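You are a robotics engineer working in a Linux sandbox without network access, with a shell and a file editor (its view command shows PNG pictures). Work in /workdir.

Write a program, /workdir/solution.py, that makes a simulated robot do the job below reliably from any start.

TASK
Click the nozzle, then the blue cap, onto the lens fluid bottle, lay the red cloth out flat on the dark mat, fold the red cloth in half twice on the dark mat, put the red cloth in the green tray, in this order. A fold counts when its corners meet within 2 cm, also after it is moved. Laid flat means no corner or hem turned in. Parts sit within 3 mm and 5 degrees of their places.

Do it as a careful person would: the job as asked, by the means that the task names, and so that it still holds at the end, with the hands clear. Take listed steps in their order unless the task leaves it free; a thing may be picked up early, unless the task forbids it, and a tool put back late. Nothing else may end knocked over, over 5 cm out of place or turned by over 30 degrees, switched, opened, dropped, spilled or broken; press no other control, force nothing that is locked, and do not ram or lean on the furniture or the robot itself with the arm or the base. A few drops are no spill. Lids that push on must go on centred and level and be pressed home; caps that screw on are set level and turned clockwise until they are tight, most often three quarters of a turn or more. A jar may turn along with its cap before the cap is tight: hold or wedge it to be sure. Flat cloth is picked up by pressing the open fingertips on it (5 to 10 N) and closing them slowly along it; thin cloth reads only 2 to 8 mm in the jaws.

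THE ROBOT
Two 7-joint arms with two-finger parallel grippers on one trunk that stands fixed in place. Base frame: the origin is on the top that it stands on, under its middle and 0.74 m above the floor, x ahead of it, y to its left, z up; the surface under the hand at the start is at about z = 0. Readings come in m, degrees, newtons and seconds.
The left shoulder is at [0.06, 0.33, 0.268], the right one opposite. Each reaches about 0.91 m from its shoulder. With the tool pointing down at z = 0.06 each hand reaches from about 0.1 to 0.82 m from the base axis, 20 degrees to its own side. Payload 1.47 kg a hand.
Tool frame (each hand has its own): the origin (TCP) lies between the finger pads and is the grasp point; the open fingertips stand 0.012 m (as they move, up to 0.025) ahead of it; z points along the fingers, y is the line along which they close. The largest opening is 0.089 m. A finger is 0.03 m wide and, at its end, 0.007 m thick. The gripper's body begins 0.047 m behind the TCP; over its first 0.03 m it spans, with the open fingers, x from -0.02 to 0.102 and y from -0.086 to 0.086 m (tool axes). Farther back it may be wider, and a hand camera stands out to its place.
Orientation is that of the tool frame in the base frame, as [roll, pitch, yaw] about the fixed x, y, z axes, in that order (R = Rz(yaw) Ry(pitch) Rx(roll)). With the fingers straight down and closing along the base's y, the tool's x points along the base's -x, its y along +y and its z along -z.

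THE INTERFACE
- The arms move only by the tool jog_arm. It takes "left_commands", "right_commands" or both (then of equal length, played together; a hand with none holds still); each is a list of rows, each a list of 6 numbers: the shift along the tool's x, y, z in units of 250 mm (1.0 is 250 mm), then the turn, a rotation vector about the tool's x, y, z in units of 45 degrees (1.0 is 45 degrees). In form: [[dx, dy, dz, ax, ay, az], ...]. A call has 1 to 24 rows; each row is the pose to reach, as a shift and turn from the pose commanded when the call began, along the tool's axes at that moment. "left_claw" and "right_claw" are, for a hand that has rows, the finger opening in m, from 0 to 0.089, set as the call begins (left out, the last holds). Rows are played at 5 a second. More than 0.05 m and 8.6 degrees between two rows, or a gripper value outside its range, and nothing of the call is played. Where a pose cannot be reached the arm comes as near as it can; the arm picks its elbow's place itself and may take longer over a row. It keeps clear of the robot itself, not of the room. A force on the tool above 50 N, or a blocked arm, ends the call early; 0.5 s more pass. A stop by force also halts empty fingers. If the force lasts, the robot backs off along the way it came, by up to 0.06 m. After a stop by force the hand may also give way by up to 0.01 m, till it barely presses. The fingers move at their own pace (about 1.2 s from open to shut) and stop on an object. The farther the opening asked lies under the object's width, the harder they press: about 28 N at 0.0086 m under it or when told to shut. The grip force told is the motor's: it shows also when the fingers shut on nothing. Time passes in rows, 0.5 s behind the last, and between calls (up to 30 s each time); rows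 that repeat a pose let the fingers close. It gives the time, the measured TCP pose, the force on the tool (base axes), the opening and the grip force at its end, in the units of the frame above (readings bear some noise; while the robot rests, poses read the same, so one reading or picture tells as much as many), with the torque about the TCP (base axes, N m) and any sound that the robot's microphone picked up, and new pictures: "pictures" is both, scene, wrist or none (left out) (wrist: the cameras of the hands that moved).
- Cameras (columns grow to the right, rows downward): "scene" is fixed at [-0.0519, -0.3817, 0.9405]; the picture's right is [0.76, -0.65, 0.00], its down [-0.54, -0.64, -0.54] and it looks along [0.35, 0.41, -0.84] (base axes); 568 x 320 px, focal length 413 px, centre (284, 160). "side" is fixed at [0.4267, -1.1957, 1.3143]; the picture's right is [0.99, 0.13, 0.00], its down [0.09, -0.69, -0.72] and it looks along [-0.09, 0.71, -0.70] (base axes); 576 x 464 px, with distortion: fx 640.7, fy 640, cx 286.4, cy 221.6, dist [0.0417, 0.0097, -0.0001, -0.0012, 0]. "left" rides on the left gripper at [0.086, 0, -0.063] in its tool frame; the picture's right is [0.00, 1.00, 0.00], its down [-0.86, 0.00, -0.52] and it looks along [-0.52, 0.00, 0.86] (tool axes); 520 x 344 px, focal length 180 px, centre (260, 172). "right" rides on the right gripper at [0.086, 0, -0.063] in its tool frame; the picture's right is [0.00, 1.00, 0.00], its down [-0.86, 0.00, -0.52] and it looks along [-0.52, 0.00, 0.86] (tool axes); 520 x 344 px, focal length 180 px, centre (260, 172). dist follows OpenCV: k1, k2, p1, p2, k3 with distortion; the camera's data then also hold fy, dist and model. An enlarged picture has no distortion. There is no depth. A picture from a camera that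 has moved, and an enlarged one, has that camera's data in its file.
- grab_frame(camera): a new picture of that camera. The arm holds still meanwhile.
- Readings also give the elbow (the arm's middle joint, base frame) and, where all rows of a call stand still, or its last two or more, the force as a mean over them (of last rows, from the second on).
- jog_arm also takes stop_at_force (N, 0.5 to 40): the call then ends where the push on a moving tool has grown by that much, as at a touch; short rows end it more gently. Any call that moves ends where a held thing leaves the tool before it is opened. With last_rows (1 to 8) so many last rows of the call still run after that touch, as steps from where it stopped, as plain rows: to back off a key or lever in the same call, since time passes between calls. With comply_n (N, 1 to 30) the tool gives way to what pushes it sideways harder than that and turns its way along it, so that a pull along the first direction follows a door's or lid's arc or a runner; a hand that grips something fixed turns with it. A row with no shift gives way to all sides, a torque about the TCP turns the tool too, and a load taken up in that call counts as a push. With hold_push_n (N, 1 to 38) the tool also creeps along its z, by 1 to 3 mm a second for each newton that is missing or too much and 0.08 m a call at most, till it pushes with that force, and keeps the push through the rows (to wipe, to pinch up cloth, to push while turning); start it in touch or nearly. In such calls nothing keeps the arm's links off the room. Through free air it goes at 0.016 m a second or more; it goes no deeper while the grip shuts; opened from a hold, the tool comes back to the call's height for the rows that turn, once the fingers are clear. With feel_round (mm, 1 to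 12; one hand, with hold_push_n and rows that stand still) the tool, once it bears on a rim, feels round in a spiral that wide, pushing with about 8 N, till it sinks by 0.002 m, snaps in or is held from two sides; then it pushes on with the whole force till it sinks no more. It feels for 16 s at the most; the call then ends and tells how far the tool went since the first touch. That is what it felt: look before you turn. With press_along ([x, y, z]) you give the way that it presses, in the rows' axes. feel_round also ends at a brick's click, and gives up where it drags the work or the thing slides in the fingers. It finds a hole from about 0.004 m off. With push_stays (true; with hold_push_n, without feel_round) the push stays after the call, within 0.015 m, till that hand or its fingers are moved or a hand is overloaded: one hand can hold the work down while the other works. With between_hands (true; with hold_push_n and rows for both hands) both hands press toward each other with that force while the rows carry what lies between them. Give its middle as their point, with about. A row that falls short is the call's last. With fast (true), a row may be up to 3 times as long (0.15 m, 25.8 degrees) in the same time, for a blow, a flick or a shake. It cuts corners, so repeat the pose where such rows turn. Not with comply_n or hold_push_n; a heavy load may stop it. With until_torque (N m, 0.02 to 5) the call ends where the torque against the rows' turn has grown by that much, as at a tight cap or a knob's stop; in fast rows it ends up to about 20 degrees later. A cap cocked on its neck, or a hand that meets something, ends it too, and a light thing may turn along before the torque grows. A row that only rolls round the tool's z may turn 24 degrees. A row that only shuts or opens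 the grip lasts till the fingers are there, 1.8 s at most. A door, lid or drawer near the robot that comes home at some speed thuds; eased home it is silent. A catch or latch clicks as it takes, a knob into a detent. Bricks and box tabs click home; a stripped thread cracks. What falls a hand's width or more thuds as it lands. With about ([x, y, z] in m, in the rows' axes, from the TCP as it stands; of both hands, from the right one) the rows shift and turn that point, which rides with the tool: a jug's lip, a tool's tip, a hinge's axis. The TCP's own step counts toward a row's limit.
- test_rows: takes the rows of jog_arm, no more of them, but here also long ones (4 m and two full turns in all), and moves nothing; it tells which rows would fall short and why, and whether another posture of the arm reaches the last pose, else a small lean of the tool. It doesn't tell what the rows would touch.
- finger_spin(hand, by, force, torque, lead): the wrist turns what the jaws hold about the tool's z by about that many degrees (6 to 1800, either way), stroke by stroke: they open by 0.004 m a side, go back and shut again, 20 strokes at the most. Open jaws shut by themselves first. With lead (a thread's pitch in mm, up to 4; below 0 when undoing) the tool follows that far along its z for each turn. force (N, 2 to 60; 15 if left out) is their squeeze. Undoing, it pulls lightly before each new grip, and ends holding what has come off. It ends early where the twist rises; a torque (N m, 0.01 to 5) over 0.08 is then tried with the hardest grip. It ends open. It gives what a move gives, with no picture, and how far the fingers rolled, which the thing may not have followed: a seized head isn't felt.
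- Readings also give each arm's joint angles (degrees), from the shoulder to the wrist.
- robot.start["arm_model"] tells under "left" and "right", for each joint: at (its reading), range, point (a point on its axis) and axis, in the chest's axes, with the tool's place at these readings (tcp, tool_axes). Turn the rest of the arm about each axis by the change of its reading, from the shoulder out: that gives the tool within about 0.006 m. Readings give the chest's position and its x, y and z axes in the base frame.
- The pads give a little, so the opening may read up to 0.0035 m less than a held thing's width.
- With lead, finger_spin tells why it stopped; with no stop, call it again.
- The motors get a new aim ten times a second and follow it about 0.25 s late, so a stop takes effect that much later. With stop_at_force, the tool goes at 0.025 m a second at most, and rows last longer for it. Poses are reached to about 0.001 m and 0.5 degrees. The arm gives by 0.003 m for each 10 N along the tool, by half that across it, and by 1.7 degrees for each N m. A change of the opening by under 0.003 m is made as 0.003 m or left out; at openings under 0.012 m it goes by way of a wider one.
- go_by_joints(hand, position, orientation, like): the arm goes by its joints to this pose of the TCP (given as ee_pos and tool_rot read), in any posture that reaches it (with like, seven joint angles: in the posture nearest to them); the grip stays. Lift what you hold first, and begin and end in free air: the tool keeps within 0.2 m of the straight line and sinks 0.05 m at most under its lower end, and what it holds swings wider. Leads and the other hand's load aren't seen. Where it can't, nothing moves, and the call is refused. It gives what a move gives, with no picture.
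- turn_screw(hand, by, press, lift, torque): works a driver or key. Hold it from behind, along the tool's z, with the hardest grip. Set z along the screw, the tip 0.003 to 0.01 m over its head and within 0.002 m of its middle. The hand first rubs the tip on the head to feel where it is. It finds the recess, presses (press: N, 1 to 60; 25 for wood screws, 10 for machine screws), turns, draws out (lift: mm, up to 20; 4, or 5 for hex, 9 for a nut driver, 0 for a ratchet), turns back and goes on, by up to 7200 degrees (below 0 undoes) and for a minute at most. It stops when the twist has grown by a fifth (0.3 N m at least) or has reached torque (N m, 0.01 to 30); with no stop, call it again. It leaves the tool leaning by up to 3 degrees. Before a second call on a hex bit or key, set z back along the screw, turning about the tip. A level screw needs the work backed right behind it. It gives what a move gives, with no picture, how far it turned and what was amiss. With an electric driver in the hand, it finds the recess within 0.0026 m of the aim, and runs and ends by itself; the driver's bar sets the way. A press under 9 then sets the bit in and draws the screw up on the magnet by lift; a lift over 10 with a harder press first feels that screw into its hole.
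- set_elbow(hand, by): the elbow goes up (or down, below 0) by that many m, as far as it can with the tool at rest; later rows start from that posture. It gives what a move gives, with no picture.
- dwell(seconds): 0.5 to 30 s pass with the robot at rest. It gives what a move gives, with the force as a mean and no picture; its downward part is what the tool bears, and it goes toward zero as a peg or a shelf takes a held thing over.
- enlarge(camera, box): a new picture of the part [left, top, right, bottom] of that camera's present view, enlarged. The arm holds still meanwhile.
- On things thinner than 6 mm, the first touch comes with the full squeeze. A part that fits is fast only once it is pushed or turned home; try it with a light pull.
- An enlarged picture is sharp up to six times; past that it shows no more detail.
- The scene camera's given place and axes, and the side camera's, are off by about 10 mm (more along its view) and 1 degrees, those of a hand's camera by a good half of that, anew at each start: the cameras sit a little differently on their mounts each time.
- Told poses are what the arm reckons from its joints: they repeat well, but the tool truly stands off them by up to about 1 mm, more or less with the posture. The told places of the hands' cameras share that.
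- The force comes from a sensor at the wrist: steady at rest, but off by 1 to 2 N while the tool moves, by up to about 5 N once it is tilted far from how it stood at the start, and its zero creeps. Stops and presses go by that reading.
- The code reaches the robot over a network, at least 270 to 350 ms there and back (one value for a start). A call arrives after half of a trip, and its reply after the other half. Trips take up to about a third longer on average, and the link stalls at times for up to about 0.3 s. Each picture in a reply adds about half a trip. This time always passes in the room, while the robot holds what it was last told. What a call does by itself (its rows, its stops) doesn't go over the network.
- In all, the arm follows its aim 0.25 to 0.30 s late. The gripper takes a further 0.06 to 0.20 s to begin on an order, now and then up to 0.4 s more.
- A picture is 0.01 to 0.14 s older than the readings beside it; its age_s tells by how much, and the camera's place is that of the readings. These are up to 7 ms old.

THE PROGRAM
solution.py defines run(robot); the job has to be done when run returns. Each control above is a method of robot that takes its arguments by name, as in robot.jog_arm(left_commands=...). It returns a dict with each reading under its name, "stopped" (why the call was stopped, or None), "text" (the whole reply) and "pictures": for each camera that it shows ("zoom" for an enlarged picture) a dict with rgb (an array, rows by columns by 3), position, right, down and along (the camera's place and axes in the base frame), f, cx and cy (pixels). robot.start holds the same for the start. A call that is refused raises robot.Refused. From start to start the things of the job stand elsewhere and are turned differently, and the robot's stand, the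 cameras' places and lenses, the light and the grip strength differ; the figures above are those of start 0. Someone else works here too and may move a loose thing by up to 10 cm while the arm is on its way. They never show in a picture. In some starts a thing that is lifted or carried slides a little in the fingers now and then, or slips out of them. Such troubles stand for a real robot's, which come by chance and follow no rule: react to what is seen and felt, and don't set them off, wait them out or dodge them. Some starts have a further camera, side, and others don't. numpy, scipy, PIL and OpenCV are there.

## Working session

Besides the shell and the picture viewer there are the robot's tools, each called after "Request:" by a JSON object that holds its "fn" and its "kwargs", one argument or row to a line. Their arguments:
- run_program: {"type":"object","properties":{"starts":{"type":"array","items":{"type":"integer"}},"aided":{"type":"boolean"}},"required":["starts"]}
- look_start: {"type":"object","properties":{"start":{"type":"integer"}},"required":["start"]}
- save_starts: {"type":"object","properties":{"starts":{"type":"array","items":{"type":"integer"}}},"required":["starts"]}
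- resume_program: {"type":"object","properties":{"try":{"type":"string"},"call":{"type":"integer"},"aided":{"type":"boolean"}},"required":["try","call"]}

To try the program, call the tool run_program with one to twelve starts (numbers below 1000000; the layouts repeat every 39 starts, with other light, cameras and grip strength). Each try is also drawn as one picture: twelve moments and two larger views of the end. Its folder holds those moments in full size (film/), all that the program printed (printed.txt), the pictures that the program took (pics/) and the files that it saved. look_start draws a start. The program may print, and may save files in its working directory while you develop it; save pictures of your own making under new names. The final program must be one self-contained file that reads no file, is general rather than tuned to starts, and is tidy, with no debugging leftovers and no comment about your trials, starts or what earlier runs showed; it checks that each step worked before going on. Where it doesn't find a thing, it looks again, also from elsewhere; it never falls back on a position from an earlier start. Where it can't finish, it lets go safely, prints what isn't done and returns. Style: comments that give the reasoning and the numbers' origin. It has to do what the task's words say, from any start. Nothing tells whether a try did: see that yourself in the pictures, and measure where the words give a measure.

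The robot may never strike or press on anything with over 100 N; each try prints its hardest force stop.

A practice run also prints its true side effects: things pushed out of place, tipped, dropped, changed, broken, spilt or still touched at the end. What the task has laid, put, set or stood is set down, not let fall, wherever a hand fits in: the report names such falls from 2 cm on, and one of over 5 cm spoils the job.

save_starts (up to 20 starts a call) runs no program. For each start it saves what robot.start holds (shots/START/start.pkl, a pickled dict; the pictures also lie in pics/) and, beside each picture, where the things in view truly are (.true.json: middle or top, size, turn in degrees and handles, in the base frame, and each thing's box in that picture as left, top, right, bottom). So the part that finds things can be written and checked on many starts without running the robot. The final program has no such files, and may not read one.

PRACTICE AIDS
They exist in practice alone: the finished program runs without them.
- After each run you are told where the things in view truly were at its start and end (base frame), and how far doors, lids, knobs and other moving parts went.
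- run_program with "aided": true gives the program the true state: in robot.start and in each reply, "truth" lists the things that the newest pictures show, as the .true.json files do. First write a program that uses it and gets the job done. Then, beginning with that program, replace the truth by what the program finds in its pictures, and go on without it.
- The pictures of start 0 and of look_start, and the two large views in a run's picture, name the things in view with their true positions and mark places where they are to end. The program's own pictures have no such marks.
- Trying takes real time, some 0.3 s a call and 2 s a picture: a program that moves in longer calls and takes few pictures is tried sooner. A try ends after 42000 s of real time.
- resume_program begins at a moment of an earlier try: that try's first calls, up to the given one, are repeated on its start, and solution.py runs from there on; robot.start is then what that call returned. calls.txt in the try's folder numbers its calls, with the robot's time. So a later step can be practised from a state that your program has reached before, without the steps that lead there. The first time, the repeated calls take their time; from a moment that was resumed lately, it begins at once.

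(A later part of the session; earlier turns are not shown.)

```bash
cd /workdir && cat dev/assemble.py dev/devtools.py dev/aid3.py dev/r13.py
```

```text
def leaning(point, yaw, lean, in_tool=(0, 0, 0.021)):
    """The right hand's pose, leant toward its camera's side, that brings a point of the tool to `point`.

    The usual point lies between the pads, 4 mm behind the fingertips.
    """
    pose = Pose(point, point[2], yaw, heading(yaw) * lean)
    p = pose.p - pose.R @ in_tool
    return pose.but(xy=p, z=p[2])


class Assembler:
    """Clicks the nozzle and the cap onto the bottle, with the right hand."""

    HAND = "right"
    LEANS = (0, -10, 10, -16, 16, -22, -28)     # close to its shoulder the arm can't point straight down
    # Heights of a part's foot on the bottle: where it first bears, and where it sits once it has clicked.
    BEARS, SEAT = {NOZZLE: 0.073, CAP: 0.080}, {NOZZLE: 0.066, CAP: 0.078}

    def __init__(self, bench):
        self.bench, self.room = bench, bench.room
        self.loose = [NOZZLE, CAP]
        self.heap = np.zeros((0, 4))

    def zoom(self, picture, part, foot, spare):
        """An enlarged picture of the place of a part."""
        reach = part.radius + spare
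        box = np.asarray(foot) + list(itertools.product((-reach, reach), (-reach, reach), (0, part.height)))
        return self.bench.close_up(self.HAND, picture, box, 0)

    def locate(self, part):
        """Find a part from high over the table, from one viewpoint after another."""
        views = [(0.27, -0.1), (0.19, -0.17), (0.2, 0.06), (0.42, -0.2), (0.3, -0.33), (0.42, 0.1), (0.27, -0.1)]
        if part.name in self.room.things:
            views.insert(0, self.room.things[part.name] + (0.04, 0.02))
        for count, xy in enumerate(views):
            picture = self.bench.look(self.HAND, xy, 0.36, arm_azimuth(self.HAND, xy) - 15 * (count % 3))
            for spot in spot_part(picture, part, self.room.mat)[:3]:
                close = self.zoom(picture, part, (*spot, 0), 0.02)
                foot, share = part.match(close, (*spot, 0), 0.012)
                saw(self, part, "far", close, foot, share)  #DEV
                if share > 0.8:
                    self.room.things[part.name] = foot[:2]
                    self.note_cloth(picture, foot[:2])
                    return
        raise Failed(f"the {part.name} is nowhere in sight")

    def note_cloth(self, picture, around):
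        """Cover the crumpled cloth near a place with balls; it lies up to 55 mm high."""
        shape, balls = find_cloth(picture, around, 0.2, 0.003, 0.015), []
        if shape is not None:
            for xy in shape.plan.place(np.argwhere(shape.mask[::3, ::3])[:, ::-1] * 3):
                radius = np.clip(shape.depth(xy), 0.002, 0.028)
                balls.append([*xy, radius, radius])
        self.heap = np.reshape(balls, (-1, 4))

    def clearance(self, pose, spared, opening=0.045):
        """The least room that the hand has at this pose, with all but one part in its way."""
        tray = self.room.tray.corners()
        rim = np.linspace(tray, np.roll(tray, 1, axis=0), 12).reshape(-1, 2)
        things = [np.c_[rim, np.full((len(rim), 2), TRAY_HEIGHT / 2)], self.heap]
        for part in [BOTTLE, *self.loose]:
            if part is not spared:
                things.append(post(self.room.things[part.name], part.height, part.radius))
        pads = np.array(list(itertools.product((-0.008, 0.008), (-opening / 2 - 0.005, opening / 2 + 0.005), (0.016, 0.0, -0.02))))
        fingers = np.c_[pose.p + pads @ pose.R.T, 0.008 + 0.2 * (0.016 - pads[:, 2])]
        return min(self.room.arm_room(self.HAND, pose), gap(np.vstack([fingers, body(self.HAND, pose)[1:9]]), np.vstack(things)))

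    def stance(self, point, lean, spared, **how):
        """(room, pose) for the yaw that leaves the most room at a point."""
        middle = arm_azimuth(self.HAND, point)
        poses = [leaning(point, middle + turn, lean, **how) for turn in range(-150, 151, 10)]
        rooms = [min(self.clearance(pose, spared), self.room.arm_room(self.HAND, pose.but(z=0.16)), 0.02)
                 - abs(pose.yaw - middle) / 20000 for pose in poses]
        return max(rooms), poses[int(np.argmax(rooms))]

    def plan(self, part):
        """Poses for the part's place on the table and on the bottle; their lean is the same, so it stays upright."""
        options = []
        for lean in self.LEANS:
            # The fingertips stay 5 to 8 mm over the part's foot, clear of what it goes onto.
            z = (0.009 if part is NOZZLE else 0.012) + abs(lean) / 8000
            (a, grip), (b, seat) = (self.stance((*self.room.things[thing.name], foot + z), lean, thing)
                                    for thing, foot in ((part, 0), (BOTTLE, self.BEARS[part])))
            options.append((min(a, b, 0.006) - abs(lean) / 10000, grip, seat))
            if options[-1][0] > 0.005:
                break
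        room, grip, seat = max(options, key=lambda option: option[0])
        LOG("PLAN %.3f" % room, grip.p, round(grip.yaw), grip.lean, seat.p, round(seat.yaw))  #DEV
        return grip, seat

    def centre_on(self, part, pose, z):
        """Hover over a part until it is seen twice at the same place; returns the pose shifted onto it, or None.

        The camera then stands alike to every part, so what error its mount still has cancels out.
        """
        bench, last = self.bench, None
        for _ in range(4):
            known = self.room.things[part.name]
            bench.move({self.HAND: pose.but(z=z)}, speed=0.15, rest=2)
            close = self.zoom(bench.picture(self.HAND), part, (*known, 0), 0.012)
            foot, share = part.match(close, (*known, 0), 0.01)
            saw(self, part, "near", close, foot, share)  #DEV
            if share < 0.7:
                return None
            self.room.things[part.name], pose = foot[:2], pose.but(xy=pose.xy + foot[:2] - known)
            if last is not None and dist(last, foot) < 0.0015:
                return pose
            last = foot
        return None

    def settle(self, pose):
        """Go to a pose, and take out the millimetre by which the arm may miss it."""
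        bench = self.bench
        if bench.move({self.HAND: pose}, speed=0.1, rest=2, stop_at_force=8):
            bench.shift([self.HAND], pose.xy - bench.measured(self.HAND).xy, rest=1)
            return True
        return False

    def held_at(self, part, foot_in_tool):
        """Where in the tool's frame the camera sees the held part's foot."""
        pose = self.bench.measured(self.HAND)
        expected = pose.p + pose.R @ foot_in_tool
        close = self.zoom(self.bench.picture(self.HAND), part, expected, 0.008)
        foot, share = part.match(close, expected, 0.007)
        saw(self, part, "held", close, foot, share)  #DEV
        return pose.R.T @ (foot - pose.p)

    def holds(self, part):
        return abs(self.bench.opening(self.HAND) - 2 * part.radius + 0.001) < 0.004

    def let_go(self):
        self.bench.stay([self.HAND], claw=0.045)
        self.bench.move({self.HAND: self.bench.aim[self.HAND].but(z=0.17)}, speed=0.12)

    def put_down(self, grip):
        self.bench.move({self.HAND: [self.bench.aim[self.HAND].but(z=0.16), grip.but(z=0.16), grip.but(z=grip.z + 0.02)]}, speed=0.15)
        self.bench.move({self.HAND: grip.but(z=grip.z - 0.01)}, speed=0.02, stop_at_force=3)
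        self.let_go()

    def bear_on(self, pose, slack):
        """Lower the hand till it meets something; returns how far over the pose's height that is."""
        bench = self.bench
        if self.settle(pose.but(z=pose.z + 0.02)):
            aim = bench.aim[self.HAND]
            bench.move({self.HAND: aim.but(z=pose.z - slack)}, speed=0.012, stop_at_force=3)
            bench.aim[self.HAND] = aim.but(z=bench.aim[self.HAND].z)
        return bench.aim[self.HAND].z - pose.z

    def push(self, most, travel):
        """Push straight down in small steps, till a snap, a force or a travel is reached; then ease off.

        Under load the arm sags outward by 0.17 mm a newton, which would tip the part and drag the bottle.
        So each step aims inward by what is to come, and by what the last one has shown.
        """
        bench, hand, step = self.bench, self.HAND, 0.0012
        first, aim, snaps = bench.measured(hand), bench.aim[hand], bench.snaps
        unloaded, zero = aim, bench.force(hand)
        for _ in range(24):
            now, force = bench.measured(hand), bench.force(hand) - zero
            if bench.snaps > snaps or force[2] > most or now.z < first.z - travel:
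                break
            # Sideways the arm gives by 0.15 mm a newton.
            sag = now.xy - 0.00015 * force[:2] - first.xy
            aim = aim.but(xy=aim.xy - sag - heading(arm_azimuth(hand, aim.xy)) * 0.5 * step, z=aim.z - step)
            if not bench.play({hand: [aim]}):
                break
        bench.play({hand: [unloaded.but(z=bench.measured(hand).z + 0.0003)] * 2})
        return bench.snaps > snaps

    def put_on(self, part):
        """Take the part from the table and push it onto the bottle. True if it was left there."""
        bench, hand = self.bench, self.HAND
        grip, seat = self.plan(part)
        bench.go(hand, grip.but(z=CLEAR))
        bench.stay([hand], claw=0.045)
        grip = self.centre_on(part, grip, 0.13)
        if grip is None or not self.settle(grip):
            return self.let_go()
        bench.stay([hand], claw=0.0)
        if not self.holds(part):
            return self.let_go()
        # The jaws have centred the part between them, so where it is seen sideways is the camera's error.
        nominal = grip.R.T @ ((*self.room.things[part.name], 0) - grip.p)
        seen = self.held_at(part, nominal)
        high = seat.z + 0.05
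        bench.move({hand: [grip.but(z=high), seat.but(z=high)]}, speed=0.15)
        seat = self.centre_on(BOTTLE, seat, high) if self.holds(part) else None
        if not self.holds(part):
            return self.let_go()
        slid = self.held_at(part, seen) - seen
        LOG("HELD", (seen - nominal) * 1000, slid * 1000)  #DEV
        if seat is None or np.linalg.norm(slid) > 0.0015:
            return self.put_down(grip)
        over = self.bear_on(seat.but(xy=seat.xy - seat.R[:2, 1] * seen[1]), 0.006)
        check(self, "bears %.4f" % over)  #DEV
        if not self.holds(part):
            return self.let_go()
        if not -0.005 < over < 0.008:
            return self.put_down(grip)
        # Beyond some 25 N the part slides in the pads.
        self.push(22, over + 0.009)
        check(self, "pushed")  #DEV
        self.let_go()
        return True

    def press_home(self, part):
        """Press on the part from above, harder than any click needs. True if it then sits at its height.

        On the nozzle the fingertips stand to both sides of the spout's step; on the cap they are shut.
        """
        bench, hand = self.bench, self.HAND
        top = self.SEAT[part] + part.profile[2, 0]
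        for lean in self.LEANS:
            # A leaning hand presses with the lower corner of its fingertips.
            room, pose = self.stance((*self.room.things["bottle"], top), lean, BOTTLE, in_tool=(-0.013 * np.sign(lean), 0, FINGERTIP))
            if room > 0.002:
                break
        bench.move({hand: pose.but(z=0.17)}, speed=0.15, claw=0.045)
        pose = self.centre_on(BOTTLE, pose, 0.17)
        if pose is None:
            return False
        bench.stay([hand], claw=0.0205 if part is NOZZLE else 0.0)
        over = self.bear_on(pose, 0.004)
        check(self, "top %.4f" % over)  #DEV
        if -0.0025 < over < 0.015:
            self.push(39, over + 0.003)
            over = bench.measured(hand).z - pose.z
        check(self, "pressed %.4f" % over)  #DEV
        bench.move({hand: bench.aim[hand].but(z=0.17)}, speed=0.12)
        return abs(over) < 0.0025

    def fit(self, part):
        """Click one part onto the bottle."""
        for _ in range(7):
            for thing in (BOTTLE, *self.loose[::-1]):
                self.locate(thing)
            if self.put_on(part) and (self.press_home(part) or self.press_home(part)):
                self.loose.remove(part)
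                del self.room.things[part.name]
                return
        raise Failed(f"the {part.name} would not click onto the bottle")

# ---------------------------------------------------------------- dev only
import time, json, pickle, traceback
np.set_printoptions(precision=4, suppress=True, linewidth=200)
_LOG=open('log.txt','w'); _T0=time.time()
def LOG(*a): print(*a,file=_LOG,flush=True)
def extra(r):
    return ' / '.join(l for l in r['text'].split('\n') if not l.startswith(('time','left_','right_','chest')) and 'joints allow' not in l)
class Spy:
    """wraps robot: logs each call, keeps truth"""
    def __init__(s,robot):
        s._r=robot; s.start=robot.start; s.Refused=robot.Refused; s.truth={}; s.n=0; s._t(robot.start)
    def _t(s,r):
        for t in r.get('truth') or []: s.truth[t['name']]=t
    def __getattr__(s,name):
        f=getattr(s._r,name)
        def g(**kw):
            r=f(**kw); s._t(r); s.n+=1
            if name in ('jog_arm','go_by_joints','dwell','set_elbow'):
                hs=[h for h in HANDS if h+'_commands' in kw or kw.get('hand')==h] or HANDS
                o={k:v for k,v in kw.items() if not k.endswith('commands') and k not in ('like','orientation','position')}
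                LOG(f"  #{s.n} {name} t{r['time']} real{time.time()-_T0:.0f}",o,*[f"| {h[0]} n{len(kw.get(h+'_commands',[]))} {r[h+'_ee_pos']} F{r[h+'_contact_force']} w{r[h+'_grip_width']} g{r[h+'_grasp_force']} J{[round(j) for j in r[h+'_joint angles']]}" for h in hs],extra(r)[:260])
            return r
        return g
def truecloth(a,tag=''):
    a.note(a.robot.grab_frame(camera='scene')) if 'red cloth' not in a.robot.truth or tag!='nopic' else None
    t=a.robot.truth['red cloth']; LOG(tag,'CLOTH',t['own_corners'],'open',t['lies_open'],'top',t['top_z']); return np.array(t['own_corners'])
def project(pic,P):
    d=np.asarray(P,float)-pic['position']; z=d@pic['along']
    return np.stack([pic['cx']+pic['f']*(d@pic['right'])/z, pic['cy']+pic['f']*(d@pic['down'])/z],-1)
def snap(a,cam,P=None,zoom=1,name=None):
    pic=a.note(a.robot.grab_frame(camera=cam))['pictures'][cam]
    if P is not None:
        u,v=project(pic,P); H,W=pic['rgb'].shape[:2]; w,h=W/zoom,H/zoom
        l=np.clip(u-w/2,0,W-w); t=np.clip(v-h/2,0,H-h)
        pic=a.robot.enlarge(camera=cam,box=[int(l),int(t),int(l+w),int(t+h)])['pictures']['zoom']
    if name: cv2.imwrite(f'v_{name}.png',pic['rgb'][:,:,::-1])
    return pic
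def variant(robot):
    return int(abs(robot.start['right_ee_pos'][0]*1e4+robot.start['left_ee_pos'][1]*1e4))

NAMES={'bottle':'lens fluid bottle','nozzle':'white dropper nozzle','blue cap':'blue dropper cap'}
def tr(b,name):
    t=b.robot.truth.get(name); return t and (t['centre'],t['yaw'],t['tilt'])
SEEN=[]
def saw(w,part,tag,close,foot,share,axis=(0,0,1)):
    b=w.bench; t=b.robot.truth.get(NAMES[part.name]); n=len(SEEN)
    c=foot+np.asarray(axis)*part.height/2
    e=(c-t['centre'])*1000 if t else np.zeros(3); R=b.measured('right').R
    LOG('SAW',n,part.name,tag,'share %.2f'%share,'err',e.round(1),'tool',(R[:2,:2].T@e[:2]).round(1),'tilt',t and t['tilt'])
    SEEN.append(dict(part=part.name,tag=tag,pic=close.data,mount=b.mounts['right'],truth=t,foot=foot,pose=(b.measured('right').p,R))); pickle.dump(SEEN,open('seen.pkl','wb'))
    im=np.ascontiguousarray(close.rgb[:,:,::-1])
    for p in part.silhouette(close,foot,axis)[0][::3]: cv2.circle(im,tuple(np.rint(p).astype(int).tolist()),1,(0,0,255),-1)
    cv2.imwrite(f'a_{n:02d}{tag}{share:.2f}.jpg',im)
def check(w,tag):
    b=w.bench; b.note(b.robot.grab_frame(camera='right')); T=b.robot.truth
    if NAMES['bottle'] not in T: LOG('CHECK',tag,'snaps',b.snaps); return
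    B=np.array(T[NAMES['bottle']]['centre'])*(1,1,0)
    LOG('CHECK',tag,'snaps',b.snaps,'B',B[:2],T[NAMES['bottle']]['tilt'],*[(((T[NAMES[n]]['centre']-B)*1000).round().tolist(),T[NAMES[n]]['tilt']) for n in ('nozzle','blue cap') if NAMES[n] in T])
def run(robot):
    b=Bench(Spy(robot)); out=[]
    try:
        b.survey(); a=Assembler(b)
        for part in (NOZZLE,CAP): a.fit(part); check(a,'DONE'); out.append(part.name)
        b.park('right')
    except (Failed,robot.Refused) as e: LOG('EXC',repr(e)[:300]); out.append('EXC')
    except Exception: LOG('EXC',traceback.format_exc()); out.append('BUG')
    print(*out,b.snaps)
```

Request:
{"fn": "run_program", "kwargs": {
  "starts": [0,16,35,15,30,13,29,21,31,9,7,2],
  "aided": true
}}

```text
start 0: the program ran to its end; ended at 295 s after 222 calls; force stops 0; side effects: none; picture: runs/035_start0/film.png
truly, at the start (base frame, m): lens fluid bottle middle [0.31, -0.103, 0.037], turned -63.0 degrees; white dropper nozzle middle [0.166, -0.038, 0.014], turned 156.0 degrees; blue dropper cap middle [0.131, -0.139, 0.01], turned -75.0 degrees; red cloth middle [0.303, -0.249, 0.016], its own corners [[0.217, -0.185, 0.01], [0.269, -0.231, 0.001], [0.283, -0.377, 0.001], [0.428, -0.242, 0.001]], 31% lying open; dark mat top [0.405, 0.23, 0.0], turned 90.0 degrees; cloth tray top [0.554, -0.075, 0.004], turned -73.0 degrees; green tray middle [0.554, -0.075, 0.011], turned -73.0 degrees; pegged wooden platter middle [0.305, -0.57, 0.019], turned -90.0 degrees
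truly, at the end (base frame, m): lens fluid bottle middle [0.308, -0.105, 0.037], turned -64.0 degrees; white dropper nozzle middle [0.308, -0.105, 0.08], turned 117.0 degrees; blue dropper cap middle [0.308, -0.105, 0.088], turned -103.0 degrees; red cloth middle [0.303, -0.249, 0.016], its own corners [[0.217, -0.185, 0.01], [0.269, -0.231, 0.001], [0.283, -0.377, 0.001], [0.428, -0.242, 0.001]], 31% lying open; dark mat top [0.405, 0.23, 0.0], turned 90.0 degrees; cloth tray top [0.554, -0.075, 0.004], turned -73.0 degrees; folded green t-shirt middle [0.305, 0.601, 0.03], turned -89.0 degrees; folded orange t-shirt middle [0.311, 0.607, 0.01], turned -91.0 degrees; small yellow t-shirt middle [0.588, 0.62, 0.035], its own corners (two of the hem, then the upper outer ends) [[0.491, 0.599, 0.002], [0.581, 0.585, 0.001], [0.66, 0.55, 0.001], [0.554, 0.718, 0.001]], the middle of its top edge [0.686, 0.659, 0.008], 23% lying open; green tray middle [0.554, -0.075, 0.011], turned -73.0 degrees; pegged wooden platter middle [0.305, -0.57, 0.019], turned -90.0 degrees; nylon glide ring middle [0.12, -0.495, 0.006], turned 90.0 degrees
nozzle blue cap 2

start 16: the program ran to its end; ended at 292 s after 203 calls; force stops 0; side effects: none; picture: runs/035_start16/film.png
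truly, at the start (base frame, m): lens fluid bottle middle [0.319, -0.033, 0.037], turned 82.0 degrees; white dropper nozzle middle [0.147, 0.013, 0.014], turned 63.0 degrees; blue dropper cap middle [0.145, -0.074, 0.01], turned -27.0 degrees; red cloth middle [0.266, -0.246, 0.015], its own corners [[0.185, -0.185, 0.005], [0.142, -0.219, 0.001], [0.256, -0.378, 0.001], [0.39, -0.297, 0.002]], 33% lying open; dark mat top [0.405, 0.23, 0.0], turned 90.0 degrees; cloth tray top [0.571, -0.143, 0.004], turned -63.0 degrees; green tray middle [0.571, -0.143, 0.011], turned -63.0 degrees; pegged wooden platter middle [0.305, -0.57, 0.019], turned -90.0 degrees
truly, at the end (base frame, m): lens fluid bottle middle [0.319, -0.033, 0.037], turned 82.0 degrees; white dropper nozzle middle [0.256, -0.073, 0.01], turned -6.0 degrees; blue dropper cap middle [0.145, -0.074, 0.01], turned -27.0 degrees; red cloth middle [0.266, -0.246, 0.015], its own corners [[0.185, -0.185, 0.005], [0.142, -0.219, 0.001], [0.256, -0.378, 0.001], [0.39, -0.297, 0.002]], 33% lying open; dark mat top [0.405, 0.23, 0.0], turned 90.0 degrees; cloth tray top [0.571, -0.143, 0.004], turned -63.0 degrees; folded green t-shirt middle [0.305, 0.601, 0.03], turned -89.0 degrees; folded orange t-shirt middle [0.311, 0.607, 0.01], turned -91.0 degrees; small yellow t-shirt middle [0.588, 0.62, 0.035], its own corners (two of the hem, then the upper outer ends) [[0.491, 0.599, 0.002], [0.581, 0.585, 0.001], [0.66, 0.55, 0.001], [0.554, 0.718, 0.001]], the middle of its top edge [0.686, 0.659, 0.008], 23% lying open; green tray middle [0.571, -0.143, 0.011], turned -63.0 degrees
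EXC 0

start 35: the program ran to its end; ended at 378 s after 293 calls; force stops 1, the hardest at 50 N; side effects: none; picture: runs/035_start35/film.png
truly, at the start (base frame, m): lens fluid bottle middle [0.37, -0.113, 0.037], turned -103.0 degrees; white dropper nozzle middle [0.28, -0.042, 0.014], turned -37.0 degrees; blue dropper cap middle [0.242, -0.115, 0.01], turned -2.0 degrees; red cloth middle [0.271, -0.26, 0.018], its own corners [[0.191, -0.195, 0.001], [0.169, -0.27, 0.001], [0.256, -0.396, 0.001], [0.376, -0.234, 0.001]], 31% lying open; dark mat top [0.405, 0.23, 0.0], turned 90.0 degrees; cloth tray top [0.572, -0.104, 0.004], turned -72.0 degrees; green tray middle [0.572, -0.104, 0.011], turned -72.0 degrees; pegged wooden platter middle [0.305, -0.57, 0.019], turned -90.0 degrees
truly, at the end (base frame, m): lens fluid bottle middle [0.367, -0.118, 0.037], turned -103.0 degrees; white dropper nozzle middle [0.367, -0.118, 0.08], turned -71.0 degrees; blue dropper cap middle [0.367, -0.118, 0.088], turned -37.0 degrees; red cloth middle [0.271, -0.26, 0.018], its own corners [[0.191, -0.195, 0.001], [0.169, -0.27, 0.001], [0.256, -0.396, 0.001], [0.376, -0.234, 0.001]], 31% lying open; dark mat top [0.405, 0.23, 0.0], turned 90.0 degrees; cloth tray top [0.572, -0.104, 0.004], turned -72.0 degrees; folded green t-shirt middle [0.305, 0.601, 0.03], turned -89.0 degrees; folded orange t-shirt middle [0.311, 0.607, 0.01], turned -91.0 degrees; small yellow t-shirt middle [0.588, 0.62, 0.035], its own corners (two of the hem, then the upper outer ends) [[0.491, 0.599, 0.002], [0.581, 0.585, 0.001], [0.66, 0.55, 0.001], [0.554, 0.718, 0.001]], the middle of its top edge [0.686, 0.659, 0.008], 23% lying open; green tray middle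 [0.572, -0.104, 0.011], turned -72.0 degrees; pegged wooden platter middle [0.305, -0.57, 0.019], turned -90.0 degrees; nylon glide ring middle [0.12, -0.495, 0.006], turned 90.0 degrees
nozzle blue cap 2

start 15: the program ran to its end; ended at 235 s after 180 calls; force stops 0; side effects: none; picture: runs/035_start15/film.png
truly, at the start (base frame, m): lens fluid bottle middle [0.134, -0.22, 0.037], turned 87.0 degrees; white dropper nozzle middle [0.225, -0.201, 0.014], turned -90.0 degrees; blue dropper cap middle [0.09, -0.108, 0.01], turned 108.0 degrees; red cloth middle [0.253, -0.349, 0.016], its own corners [[0.167, -0.285, 0.01], [0.219, -0.331, 0.001], [0.233, -0.477, 0.001], [0.378, -0.342, 0.001]], 31% lying open; dark mat top [0.355, 0.13, 0.0], turned 90.0 degrees; cloth tray top [0.478, -0.17, 0.004], turned -106.0 degrees; green tray middle [0.478, -0.17, 0.011], turned -106.0 degrees; pegged wooden platter middle [0.255, -0.67, 0.019], turned -90.0 degrees
truly, at the end (base frame, m): lens fluid bottle middle [0.133, -0.221, 0.037], turned 86.0 degrees; white dropper nozzle middle [0.133, -0.221, 0.08], turned -104.0 degrees; blue dropper cap middle [0.133, -0.222, 0.088], turned 92.0 degrees; red cloth middle [0.253, -0.349, 0.016], its own corners [[0.167, -0.285, 0.01], [0.219, -0.331, 0.001], [0.233, -0.477, 0.001], [0.378, -0.342, 0.001]], 31% lying open; dark mat top [0.355, 0.13, 0.0], turned 90.0 degrees; cloth tray top [0.478, -0.17, 0.004], turned -106.0 degrees; folded green t-shirt middle [0.255, 0.501, 0.03], turned -89.0 degrees; folded orange t-shirt middle [0.261, 0.507, 0.01], turned -91.0 degrees; green tray middle [0.478, -0.17, 0.011], turned -106.0 degrees; small yellow t-shirt middle [0.538, 0.52,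 0.035], its own corners (two of the hem, then the upper outer ends) [[0.441, 0.499, 0.002], [0.531, 0.485, 0.001], [0.61, 0.449, 0.001], [0.504, 0.618, 0.001]], the middle of its top edge [0.636, 0.559, 0.008], 23% lying open
nozzle blue cap 2

start 30: the program ran to its end; ended at 349 s after 275 calls; force stops 0; side effects: none; picture: runs/035_start30/film.png
truly, at the start (base frame, m): lens fluid bottle middle [0.123, -0.231, 0.037], turned -6.0 degrees; white dropper nozzle middle [0.243, -0.155, 0.014], turned 179.0 degrees; blue dropper cap middle [0.093, -0.019, 0.01], turned 173.0 degrees; red cloth middle [0.27, -0.357, 0.017], its own corners [[0.2, -0.29, 0.006], [0.227, -0.347, 0.001], [0.264, -0.483, 0.001], [0.262, -0.361, 0.033]], 22% lying open; dark mat top [0.405, 0.13, 0.0], turned 90.0 degrees; cloth tray top [0.446, -0.148, 0.004], turned -100.0 degrees; green tray middle [0.446, -0.148, 0.011], turned -100.0 degrees; pegged wooden platter middle [0.305, -0.67, 0.019], turned -90.0 degrees
truly, at the end (base frame, m): lens fluid bottle middle [0.125, -0.23, 0.037], turned -8.0 degrees; white dropper nozzle middle [0.125, -0.23, 0.08], turned -170.0 degrees; blue dropper cap middle [0.125, -0.23, 0.088], turned -167.0 degrees; red cloth middle [0.27, -0.357, 0.017], its own corners [[0.2, -0.29, 0.006], [0.227, -0.347, 0.001], [0.264, -0.483, 0.001], [0.262, -0.361, 0.033]], 22% lying open; dark mat top [0.405, 0.13, 0.0], turned 90.0 degrees; cloth tray top [0.446, -0.148, 0.004], turned -100.0 degrees; folded green t-shirt middle [0.305, 0.501, 0.03], turned -89.0 degrees; folded orange t-shirt middle [0.311, 0.507, 0.01], turned -91.0 degrees; green tray middle [0.446, -0.148, 0.011], turned -100.0 degrees; small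 yellow t-shirt middle [0.588, 0.52, 0.035], its own corners (two of the hem, then the upper outer ends) [[0.491, 0.499, 0.002], [0.581, 0.485, 0.001], [0.66, 0.45, 0.001], [0.554, 0.618, 0.001]], the middle of its top edge [0.686, 0.559, 0.008], 23% lying open
nozzle blue cap 2

start 13: the program ran to its end; ended at 65 s after 36 calls; force stops 0; side effects: none; picture: runs/035_start13/film.png
truly, at the start (base frame, m): lens fluid bottle middle [0.074, -0.145, 0.037], turned -53.0 degrees; white dropper nozzle middle [0.221, -0.095, 0.014], turned -164.0 degrees; blue dropper cap middle [0.138, -0.162, 0.01], turned 97.0 degrees; red cloth middle [0.253, -0.249, 0.016], its own corners [[0.167, -0.185, 0.01], [0.219, -0.231, 0.001], [0.233, -0.377, 0.001], [0.378, -0.242, 0.001]], 31% lying open; dark mat top [0.355, 0.23, 0.0], turned 90.0 degrees; cloth tray top [0.546, -0.085, 0.004], turned -80.0 degrees; green tray middle [0.546, -0.085, 0.011], turned -80.0 degrees
truly, at the end (base frame, m): lens fluid bottle middle [0.074, -0.145, 0.037], turned -53.0 degrees; white dropper nozzle middle [0.221, -0.095, 0.014], turned -164.0 degrees; blue dropper cap middle [0.138, -0.162, 0.01], turned 97.0 degrees; red cloth middle [0.253, -0.249, 0.016], its own corners [[0.167, -0.185, 0.01], [0.219, -0.231, 0.001], [0.233, -0.377, 0.001], [0.378, -0.242, 0.001]], 31% lying open; dark mat top [0.355, 0.23, 0.0], turned 90.0 degrees; cloth tray top [0.546, -0.085, 0.004], turned -80.0 degrees; folded green t-shirt middle [0.255, 0.601, 0.03], turned -89.0 degrees; folded orange t-shirt middle [0.261, 0.607, 0.01], turned -91.0 degrees; small yellow t-shirt middle [0.538, 0.62, 0.035], its own corners (two of the hem, then the upper outer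 ends) [[0.441, 0.599, 0.002], [0.531, 0.585, 0.001], [0.61, 0.549, 0.001], [0.504, 0.718, 0.001]], the middle of its top edge [0.636, 0.659, 0.008], 23% lying open; green tray middle [0.546, -0.085, 0.011], turned -80.0 degrees
EXC 0

start 29: the program ran to its end; ended at 182 s after 137 calls; force stops 0; side effects: none; picture: runs/035_start29/film.png
truly, at the start (base frame, m): lens fluid bottle middle [0.087, -0.147, 0.037], turned -125.0 degrees; white dropper nozzle middle [0.325, -0.24, 0.014], turned -11.0 degrees; blue dropper cap middle [0.072, -0.045, 0.01], turned 172.0 degrees; red cloth middle [0.272, -0.413, 0.017], its own corners [[0.195, -0.323, 0.001], [0.213, -0.411, 0.001], [0.256, -0.542, 0.001], [0.413, -0.415, 0.001]], 33% lying open; dark mat top [0.405, 0.08, 0.0], turned 90.0 degrees; cloth tray top [0.539, -0.22, 0.004], turned -111.0 degrees; green tray middle [0.539, -0.22, 0.011], turned -111.0 degrees
truly, at the end (base frame, m): lens fluid bottle middle [0.087, -0.147, 0.037], turned -125.0 degrees; white dropper nozzle middle [0.325, -0.24, 0.014], turned -11.0 degrees; blue dropper cap middle [0.072, -0.045, 0.01], turned 172.0 degrees; red cloth middle [0.272, -0.413, 0.017], its own corners [[0.195, -0.323, 0.001], [0.213, -0.411, 0.001], [0.256, -0.542, 0.001], [0.413, -0.415, 0.001]], 33% lying open; dark mat top [0.405, 0.08, 0.0], turned 90.0 degrees; cloth tray top [0.539, -0.22, 0.004], turned -111.0 degrees; folded green t-shirt middle [0.305, 0.451, 0.03], turned -89.0 degrees; green tray middle [0.539, -0.22, 0.011], turned -111.0 degrees; folded orange t-shirt middle [0.311, 0.457, 0.01], turned -91.0 degrees; small yellow t-shirt middle [0.588, 0.47, 0.035], its own corners (two of the hem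, then the upper outer ends) [[0.491, 0.449, 0.002], [0.581, 0.435, 0.001], [0.66, 0.4, 0.001], [0.554, 0.568, 0.001]], the middle of its top edge [0.686, 0.509, 0.008], 23% lying open
EXC 0

start 21: the program ran to its end; ended at 688 s after 500 calls; force stops 0; side effects: none; picture: runs/035_start21/film.png
truly, at the start (base frame, m): lens fluid bottle middle [0.028, -0.099, 0.037], turned -138.0 degrees; white dropper nozzle middle [0.317, -0.109, 0.014], turned -106.0 degrees; blue dropper cap middle [0.2, -0.09, 0.01], turned 28.0 degrees; red cloth middle [0.266, -0.307, 0.017], its own corners [[0.186, -0.239, 0.006], [0.224, -0.316, 0.001], [0.254, -0.434, 0.001], [0.366, -0.292, 0.001]], 30% lying open; dark mat top [0.405, 0.18, 0.0], turned 90.0 degrees; cloth tray top [0.546, -0.159, 0.004], turned -110.0 degrees; pegged wooden platter middle [0.305, -0.62, 0.019], turned -90.0 degrees; green tray middle [0.546, -0.159, 0.011], turned -110.0 degrees; nylon glide ring middle [0.12, -0.545, 0.006], turned 90.0 degrees
truly, at the end (base frame, m): lens fluid bottle middle [0.027, -0.1, 0.037], turned -138.0 degrees; white dropper nozzle middle [0.027, -0.1, 0.08], turned -177.0 degrees; blue dropper cap middle [0.291, -0.091, 0.01], turned -90.0 degrees; red cloth middle [0.266, -0.307, 0.017], its own corners [[0.186, -0.239, 0.006], [0.224, -0.316, 0.001], [0.254, -0.434, 0.001], [0.366, -0.292, 0.001]], 30% lying open; dark mat top [0.405, 0.18, 0.0], turned 90.0 degrees; cloth tray top [0.546, -0.159, 0.004], turned -110.0 degrees; folded green t-shirt middle [0.305, 0.551, 0.03], turned -89.0 degrees; folded orange t-shirt middle [0.311, 0.556, 0.01], turned -91.0 degrees; green tray middle [0.546, -0.159, 0.011], turned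 -110.0 degrees; small yellow t-shirt middle [0.589, 0.57, 0.035], its own corners (two of the hem, then the upper outer ends) [[0.491, 0.548, 0.002], [0.581, 0.534, 0.001], [0.66, 0.499, 0.001], [0.554, 0.668, 0.001]], the middle of its top edge [0.686, 0.609, 0.008], 23% lying open
nozzle EXC 1

start 31: the program ran to its end; ended at 234 s after 178 calls; force stops 0; side effects: none; picture: runs/035_start31/film.png
truly, at the start (base frame, m): lens fluid bottle middle [0.098, 0.026, 0.037], turned -87.0 degrees; white dropper nozzle middle [0.296, -0.107, 0.014], turned -61.0 degrees; blue dropper cap middle [0.172, -0.053, 0.01], turned 162.0 degrees; red cloth middle [0.258, -0.307, 0.016], its own corners [[0.182, -0.226, 0.009], [0.21, -0.287, 0.001], [0.251, -0.443, 0.001], [0.322, -0.288, 0.013]], 27% lying open; dark mat top [0.405, 0.18, 0.0], turned 90.0 degrees; cloth tray top [0.543, -0.151, 0.004], turned -98.0 degrees; green tray middle [0.543, -0.151, 0.011], turned -98.0 degrees
truly, at the end (base frame, m): lens fluid bottle middle [0.099, 0.025, 0.037], turned -87.0 degrees; white dropper nozzle middle [0.099, 0.025, 0.08], turned -61.0 degrees; blue dropper cap middle [0.099, 0.025, 0.088], turned -151.0 degrees; red cloth middle [0.258, -0.307, 0.016], its own corners [[0.182, -0.226, 0.009], [0.21, -0.287, 0.001], [0.251, -0.443, 0.001], [0.322, -0.288, 0.013]], 27% lying open; dark mat top [0.405, 0.18, 0.0], turned 90.0 degrees; cloth tray top [0.543, -0.151, 0.004], turned -98.0 degrees; folded green t-shirt middle [0.305, 0.551, 0.03], turned -89.0 degrees; folded orange t-shirt middle [0.311, 0.557, 0.01], turned -91.0 degrees; green tray middle [0.543, -0.151, 0.011], turned -98.0 degrees; small yellow t-shirt middle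 [0.588, 0.57, 0.035], its own corners (two of the hem, then the upper outer ends) [[0.491, 0.549, 0.002], [0.581, 0.535, 0.001], [0.66, 0.5, 0.001], [0.554, 0.668, 0.001]], the middle of its top edge [0.686, 0.609, 0.008], 23% lying open
nozzle blue cap 2

start 9: the program ran to its end; ended at 359 s after 264 calls; force stops 0; side effects: none; picture: runs/035_start9/film.png
truly, at the start (base frame, m): lens fluid bottle middle [0.299, -0.079, 0.037], turned 71.0 degrees; white dropper nozzle middle [0.197, -0.188, 0.014], turned -138.0 degrees; blue dropper cap middle [0.156, -0.074, 0.01], turned 0.0 degrees; red cloth middle [0.264, -0.3, 0.014], its own corners [[0.196, -0.225, 0.005], [0.151, -0.284, 0.02], [0.261, -0.441, 0.001], [0.383, -0.36, 0.001]], 32% lying open; dark mat top [0.405, 0.18, 0.0], turned 90.0 degrees; cloth tray top [0.584, -0.097, 0.004], turned -70.0 degrees; green tray middle [0.584, -0.097, 0.011], turned -70.0 degrees; pegged wooden platter middle [0.305, -0.62, 0.019], turned -90.0 degrees; window handle middle [0.779, -0.544, 0.537], turned to 0.0 degrees (shut 0.0, open 90.0)
truly, at the end (base frame, m): lens fluid bottle middle [0.299, -0.079, 0.037], turned 71.0 degrees; white dropper nozzle middle [0.275, -0.03, 0.014], turned -175.0 degrees; blue dropper cap middle [0.156, -0.074, 0.01], turned 0.0 degrees; red cloth middle [0.264, -0.3, 0.014], its own corners [[0.196, -0.225, 0.005], [0.151, -0.284, 0.02], [0.261, -0.441, 0.001], [0.383, -0.36, 0.001]], 32% lying open; dark mat top [0.405, 0.18, 0.0], turned 90.0 degrees; cloth tray top [0.584, -0.097, 0.004], turned -70.0 degrees; folded green t-shirt middle [0.305, 0.551, 0.03], turned -89.0 degrees; folded orange t-shirt middle [0.311, 0.556, 0.01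], turned -91.0 degrees; green tray middle [0.584, -0.097, 0.011], turned -70.0 degrees; small yellow t-shirt middle [0.589, 0.57, 0.035], its own corners (two of the hem, then the upper outer ends) [[0.491, 0.548, 0.002], [0.581, 0.534, 0.001], [0.66, 0.499, 0.001], [0.554, 0.668, 0.001]], the middle of its top edge [0.686, 0.609, 0.008], 23% lying open
truly, parts that move: window handle turns from 0 (shut) to 90 (open) degrees: 0 at the start, 0 to 0 on the way, 0 at the end
EXC 0

start 7: the program ran to its end; ended at 375 s after 257 calls; force stops 0; side effects: none; picture: runs/035_start7/film.png
truly, at the start (base frame, m): lens fluid bottle middle [0.282, -0.086, 0.037], turned -90.0 degrees; white dropper nozzle middle [0.219, -0.109, 0.014], turned 65.0 degrees; blue dropper cap middle [0.157, -0.174, 0.01], turned -83.0 degrees; red cloth middle [0.253, -0.299, 0.016], its own corners [[0.167, -0.235, 0.01], [0.219, -0.281, 0.001], [0.233, -0.427, 0.001], [0.378, -0.292, 0.001]], 31% lying open; dark mat top [0.355, 0.18, 0.0], turned 90.0 degrees; cloth tray top [0.527, -0.219, 0.004], turned -115.0 degrees; pegged wooden platter middle [0.255, -0.62, 0.019], turned -90.0 degrees; green tray middle [0.527, -0.219, 0.011], turned -115.0 degrees
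truly, at the end (base frame, m): lens fluid bottle middle [0.282, -0.086, 0.037], turned -90.0 degrees; white dropper nozzle middle [0.225, -0.008, 0.014], turned 67.0 degrees; blue dropper cap middle [0.157, -0.174, 0.01], turned -83.0 degrees; red cloth middle [0.253, -0.299, 0.016], its own corners [[0.167, -0.235, 0.01], [0.219, -0.281, 0.001], [0.233, -0.427, 0.001], [0.378, -0.292, 0.001]], 31% lying open; dark mat top [0.355, 0.18, 0.0], turned 90.0 degrees; cloth tray top [0.527, -0.219, 0.004], turned -115.0 degrees; folded green t-shirt middle [0.255, 0.551, 0.03], turned -89.0 degrees; folded orange t-shirt middle [0.261, 0.557, 0.01], turned -91.0 degrees; small yellow t-shirt middle [0.538, 0.57, 0.035], its own corners (two of the hem, then the upper outer ends) [[0.441, 0.549, 0.002], [0.531, 0.535, 0.001], [0.61, 0.499, 0.001], [0.504, 0.668, 0.001]], the middle of its top edge [0.636, 0.609, 0.008], 23% lying open; green tray middle [0.527, -0.219, 0.011], turned -115.0 degrees
EXC 0

start 2: the program ran to its end; ended at 281 s after 221 calls; force stops 0; side effects: none; picture: runs/035_start2/film.png
truly, at the start (base frame, m): lens fluid bottle middle [0.338, -0.168, 0.037], turned -85.0 degrees; white dropper nozzle middle [0.229, -0.148, 0.014], turned 170.0 degrees; blue dropper cap middle [0.201, -0.196, 0.01], turned -138.0 degrees; red cloth middle [0.278, -0.351, 0.017], its own corners [[0.198, -0.278, 0.005], [0.236, -0.343, 0.001], [0.272, -0.481, 0.001], [0.382, -0.324, 0.003]], 29% lying open; dark mat top [0.405, 0.13, 0.0], turned 90.0 degrees; cloth tray top [0.564, -0.263, 0.004], turned -82.0 degrees; green tray middle [0.564, -0.263, 0.011], turned -82.0 degrees; pegged wooden platter middle [0.305, -0.67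, 0.019], turned -90.0 degrees; window handle middle [0.779, -0.594, 0.537], turned to 0.0 degrees (shut 0.0, open 90.0)
truly, at the end (base frame, m): lens fluid bottle middle [0.336, -0.169, 0.037], turned -84.0 degrees; white dropper nozzle middle [0.336, -0.169, 0.08], turned 154.0 degrees; blue dropper cap middle [0.336, -0.169, 0.088], turned -170.0 degrees; red cloth middle [0.278, -0.351, 0.017], its own corners [[0.198, -0.278, 0.005], [0.236, -0.343, 0.001], [0.272, -0.481, 0.001], [0.382, -0.324, 0.003]], 29% lying open; dark mat top [0.405, 0.13, 0.0], turned 90.0 degrees; cloth tray top [0.564, -0.263, 0.004], turned -82.0 degrees; folded green t-shirt middle [0.305, 0.501, 0.03], turned -89.0 degrees; folded orange t-shirt middle [0.311, 0.506, 0.01], turned -91.0 degrees; green tray middle [0.564, -0.263, 0.011], turned -82.0 degrees; small yellow t-shirt middle [0.589, 0.52, 0.035], its own corners (two of the hem, then the upper outer ends) [[0.491, 0.498, 0.002], [0.581, 0.484, 0.001], [0.66, 0.449, 0.001], [0.554, 0.618, 0.001]], the middle of its top edge [0.686, 0.559, 0.008], 23% lying open
truly, parts that move: window handle turns from 0 (shut) to 90 (open) degrees: 0 at the start, 0 to 0 on the way, 0 at the end
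nozzle blue cap 2
```

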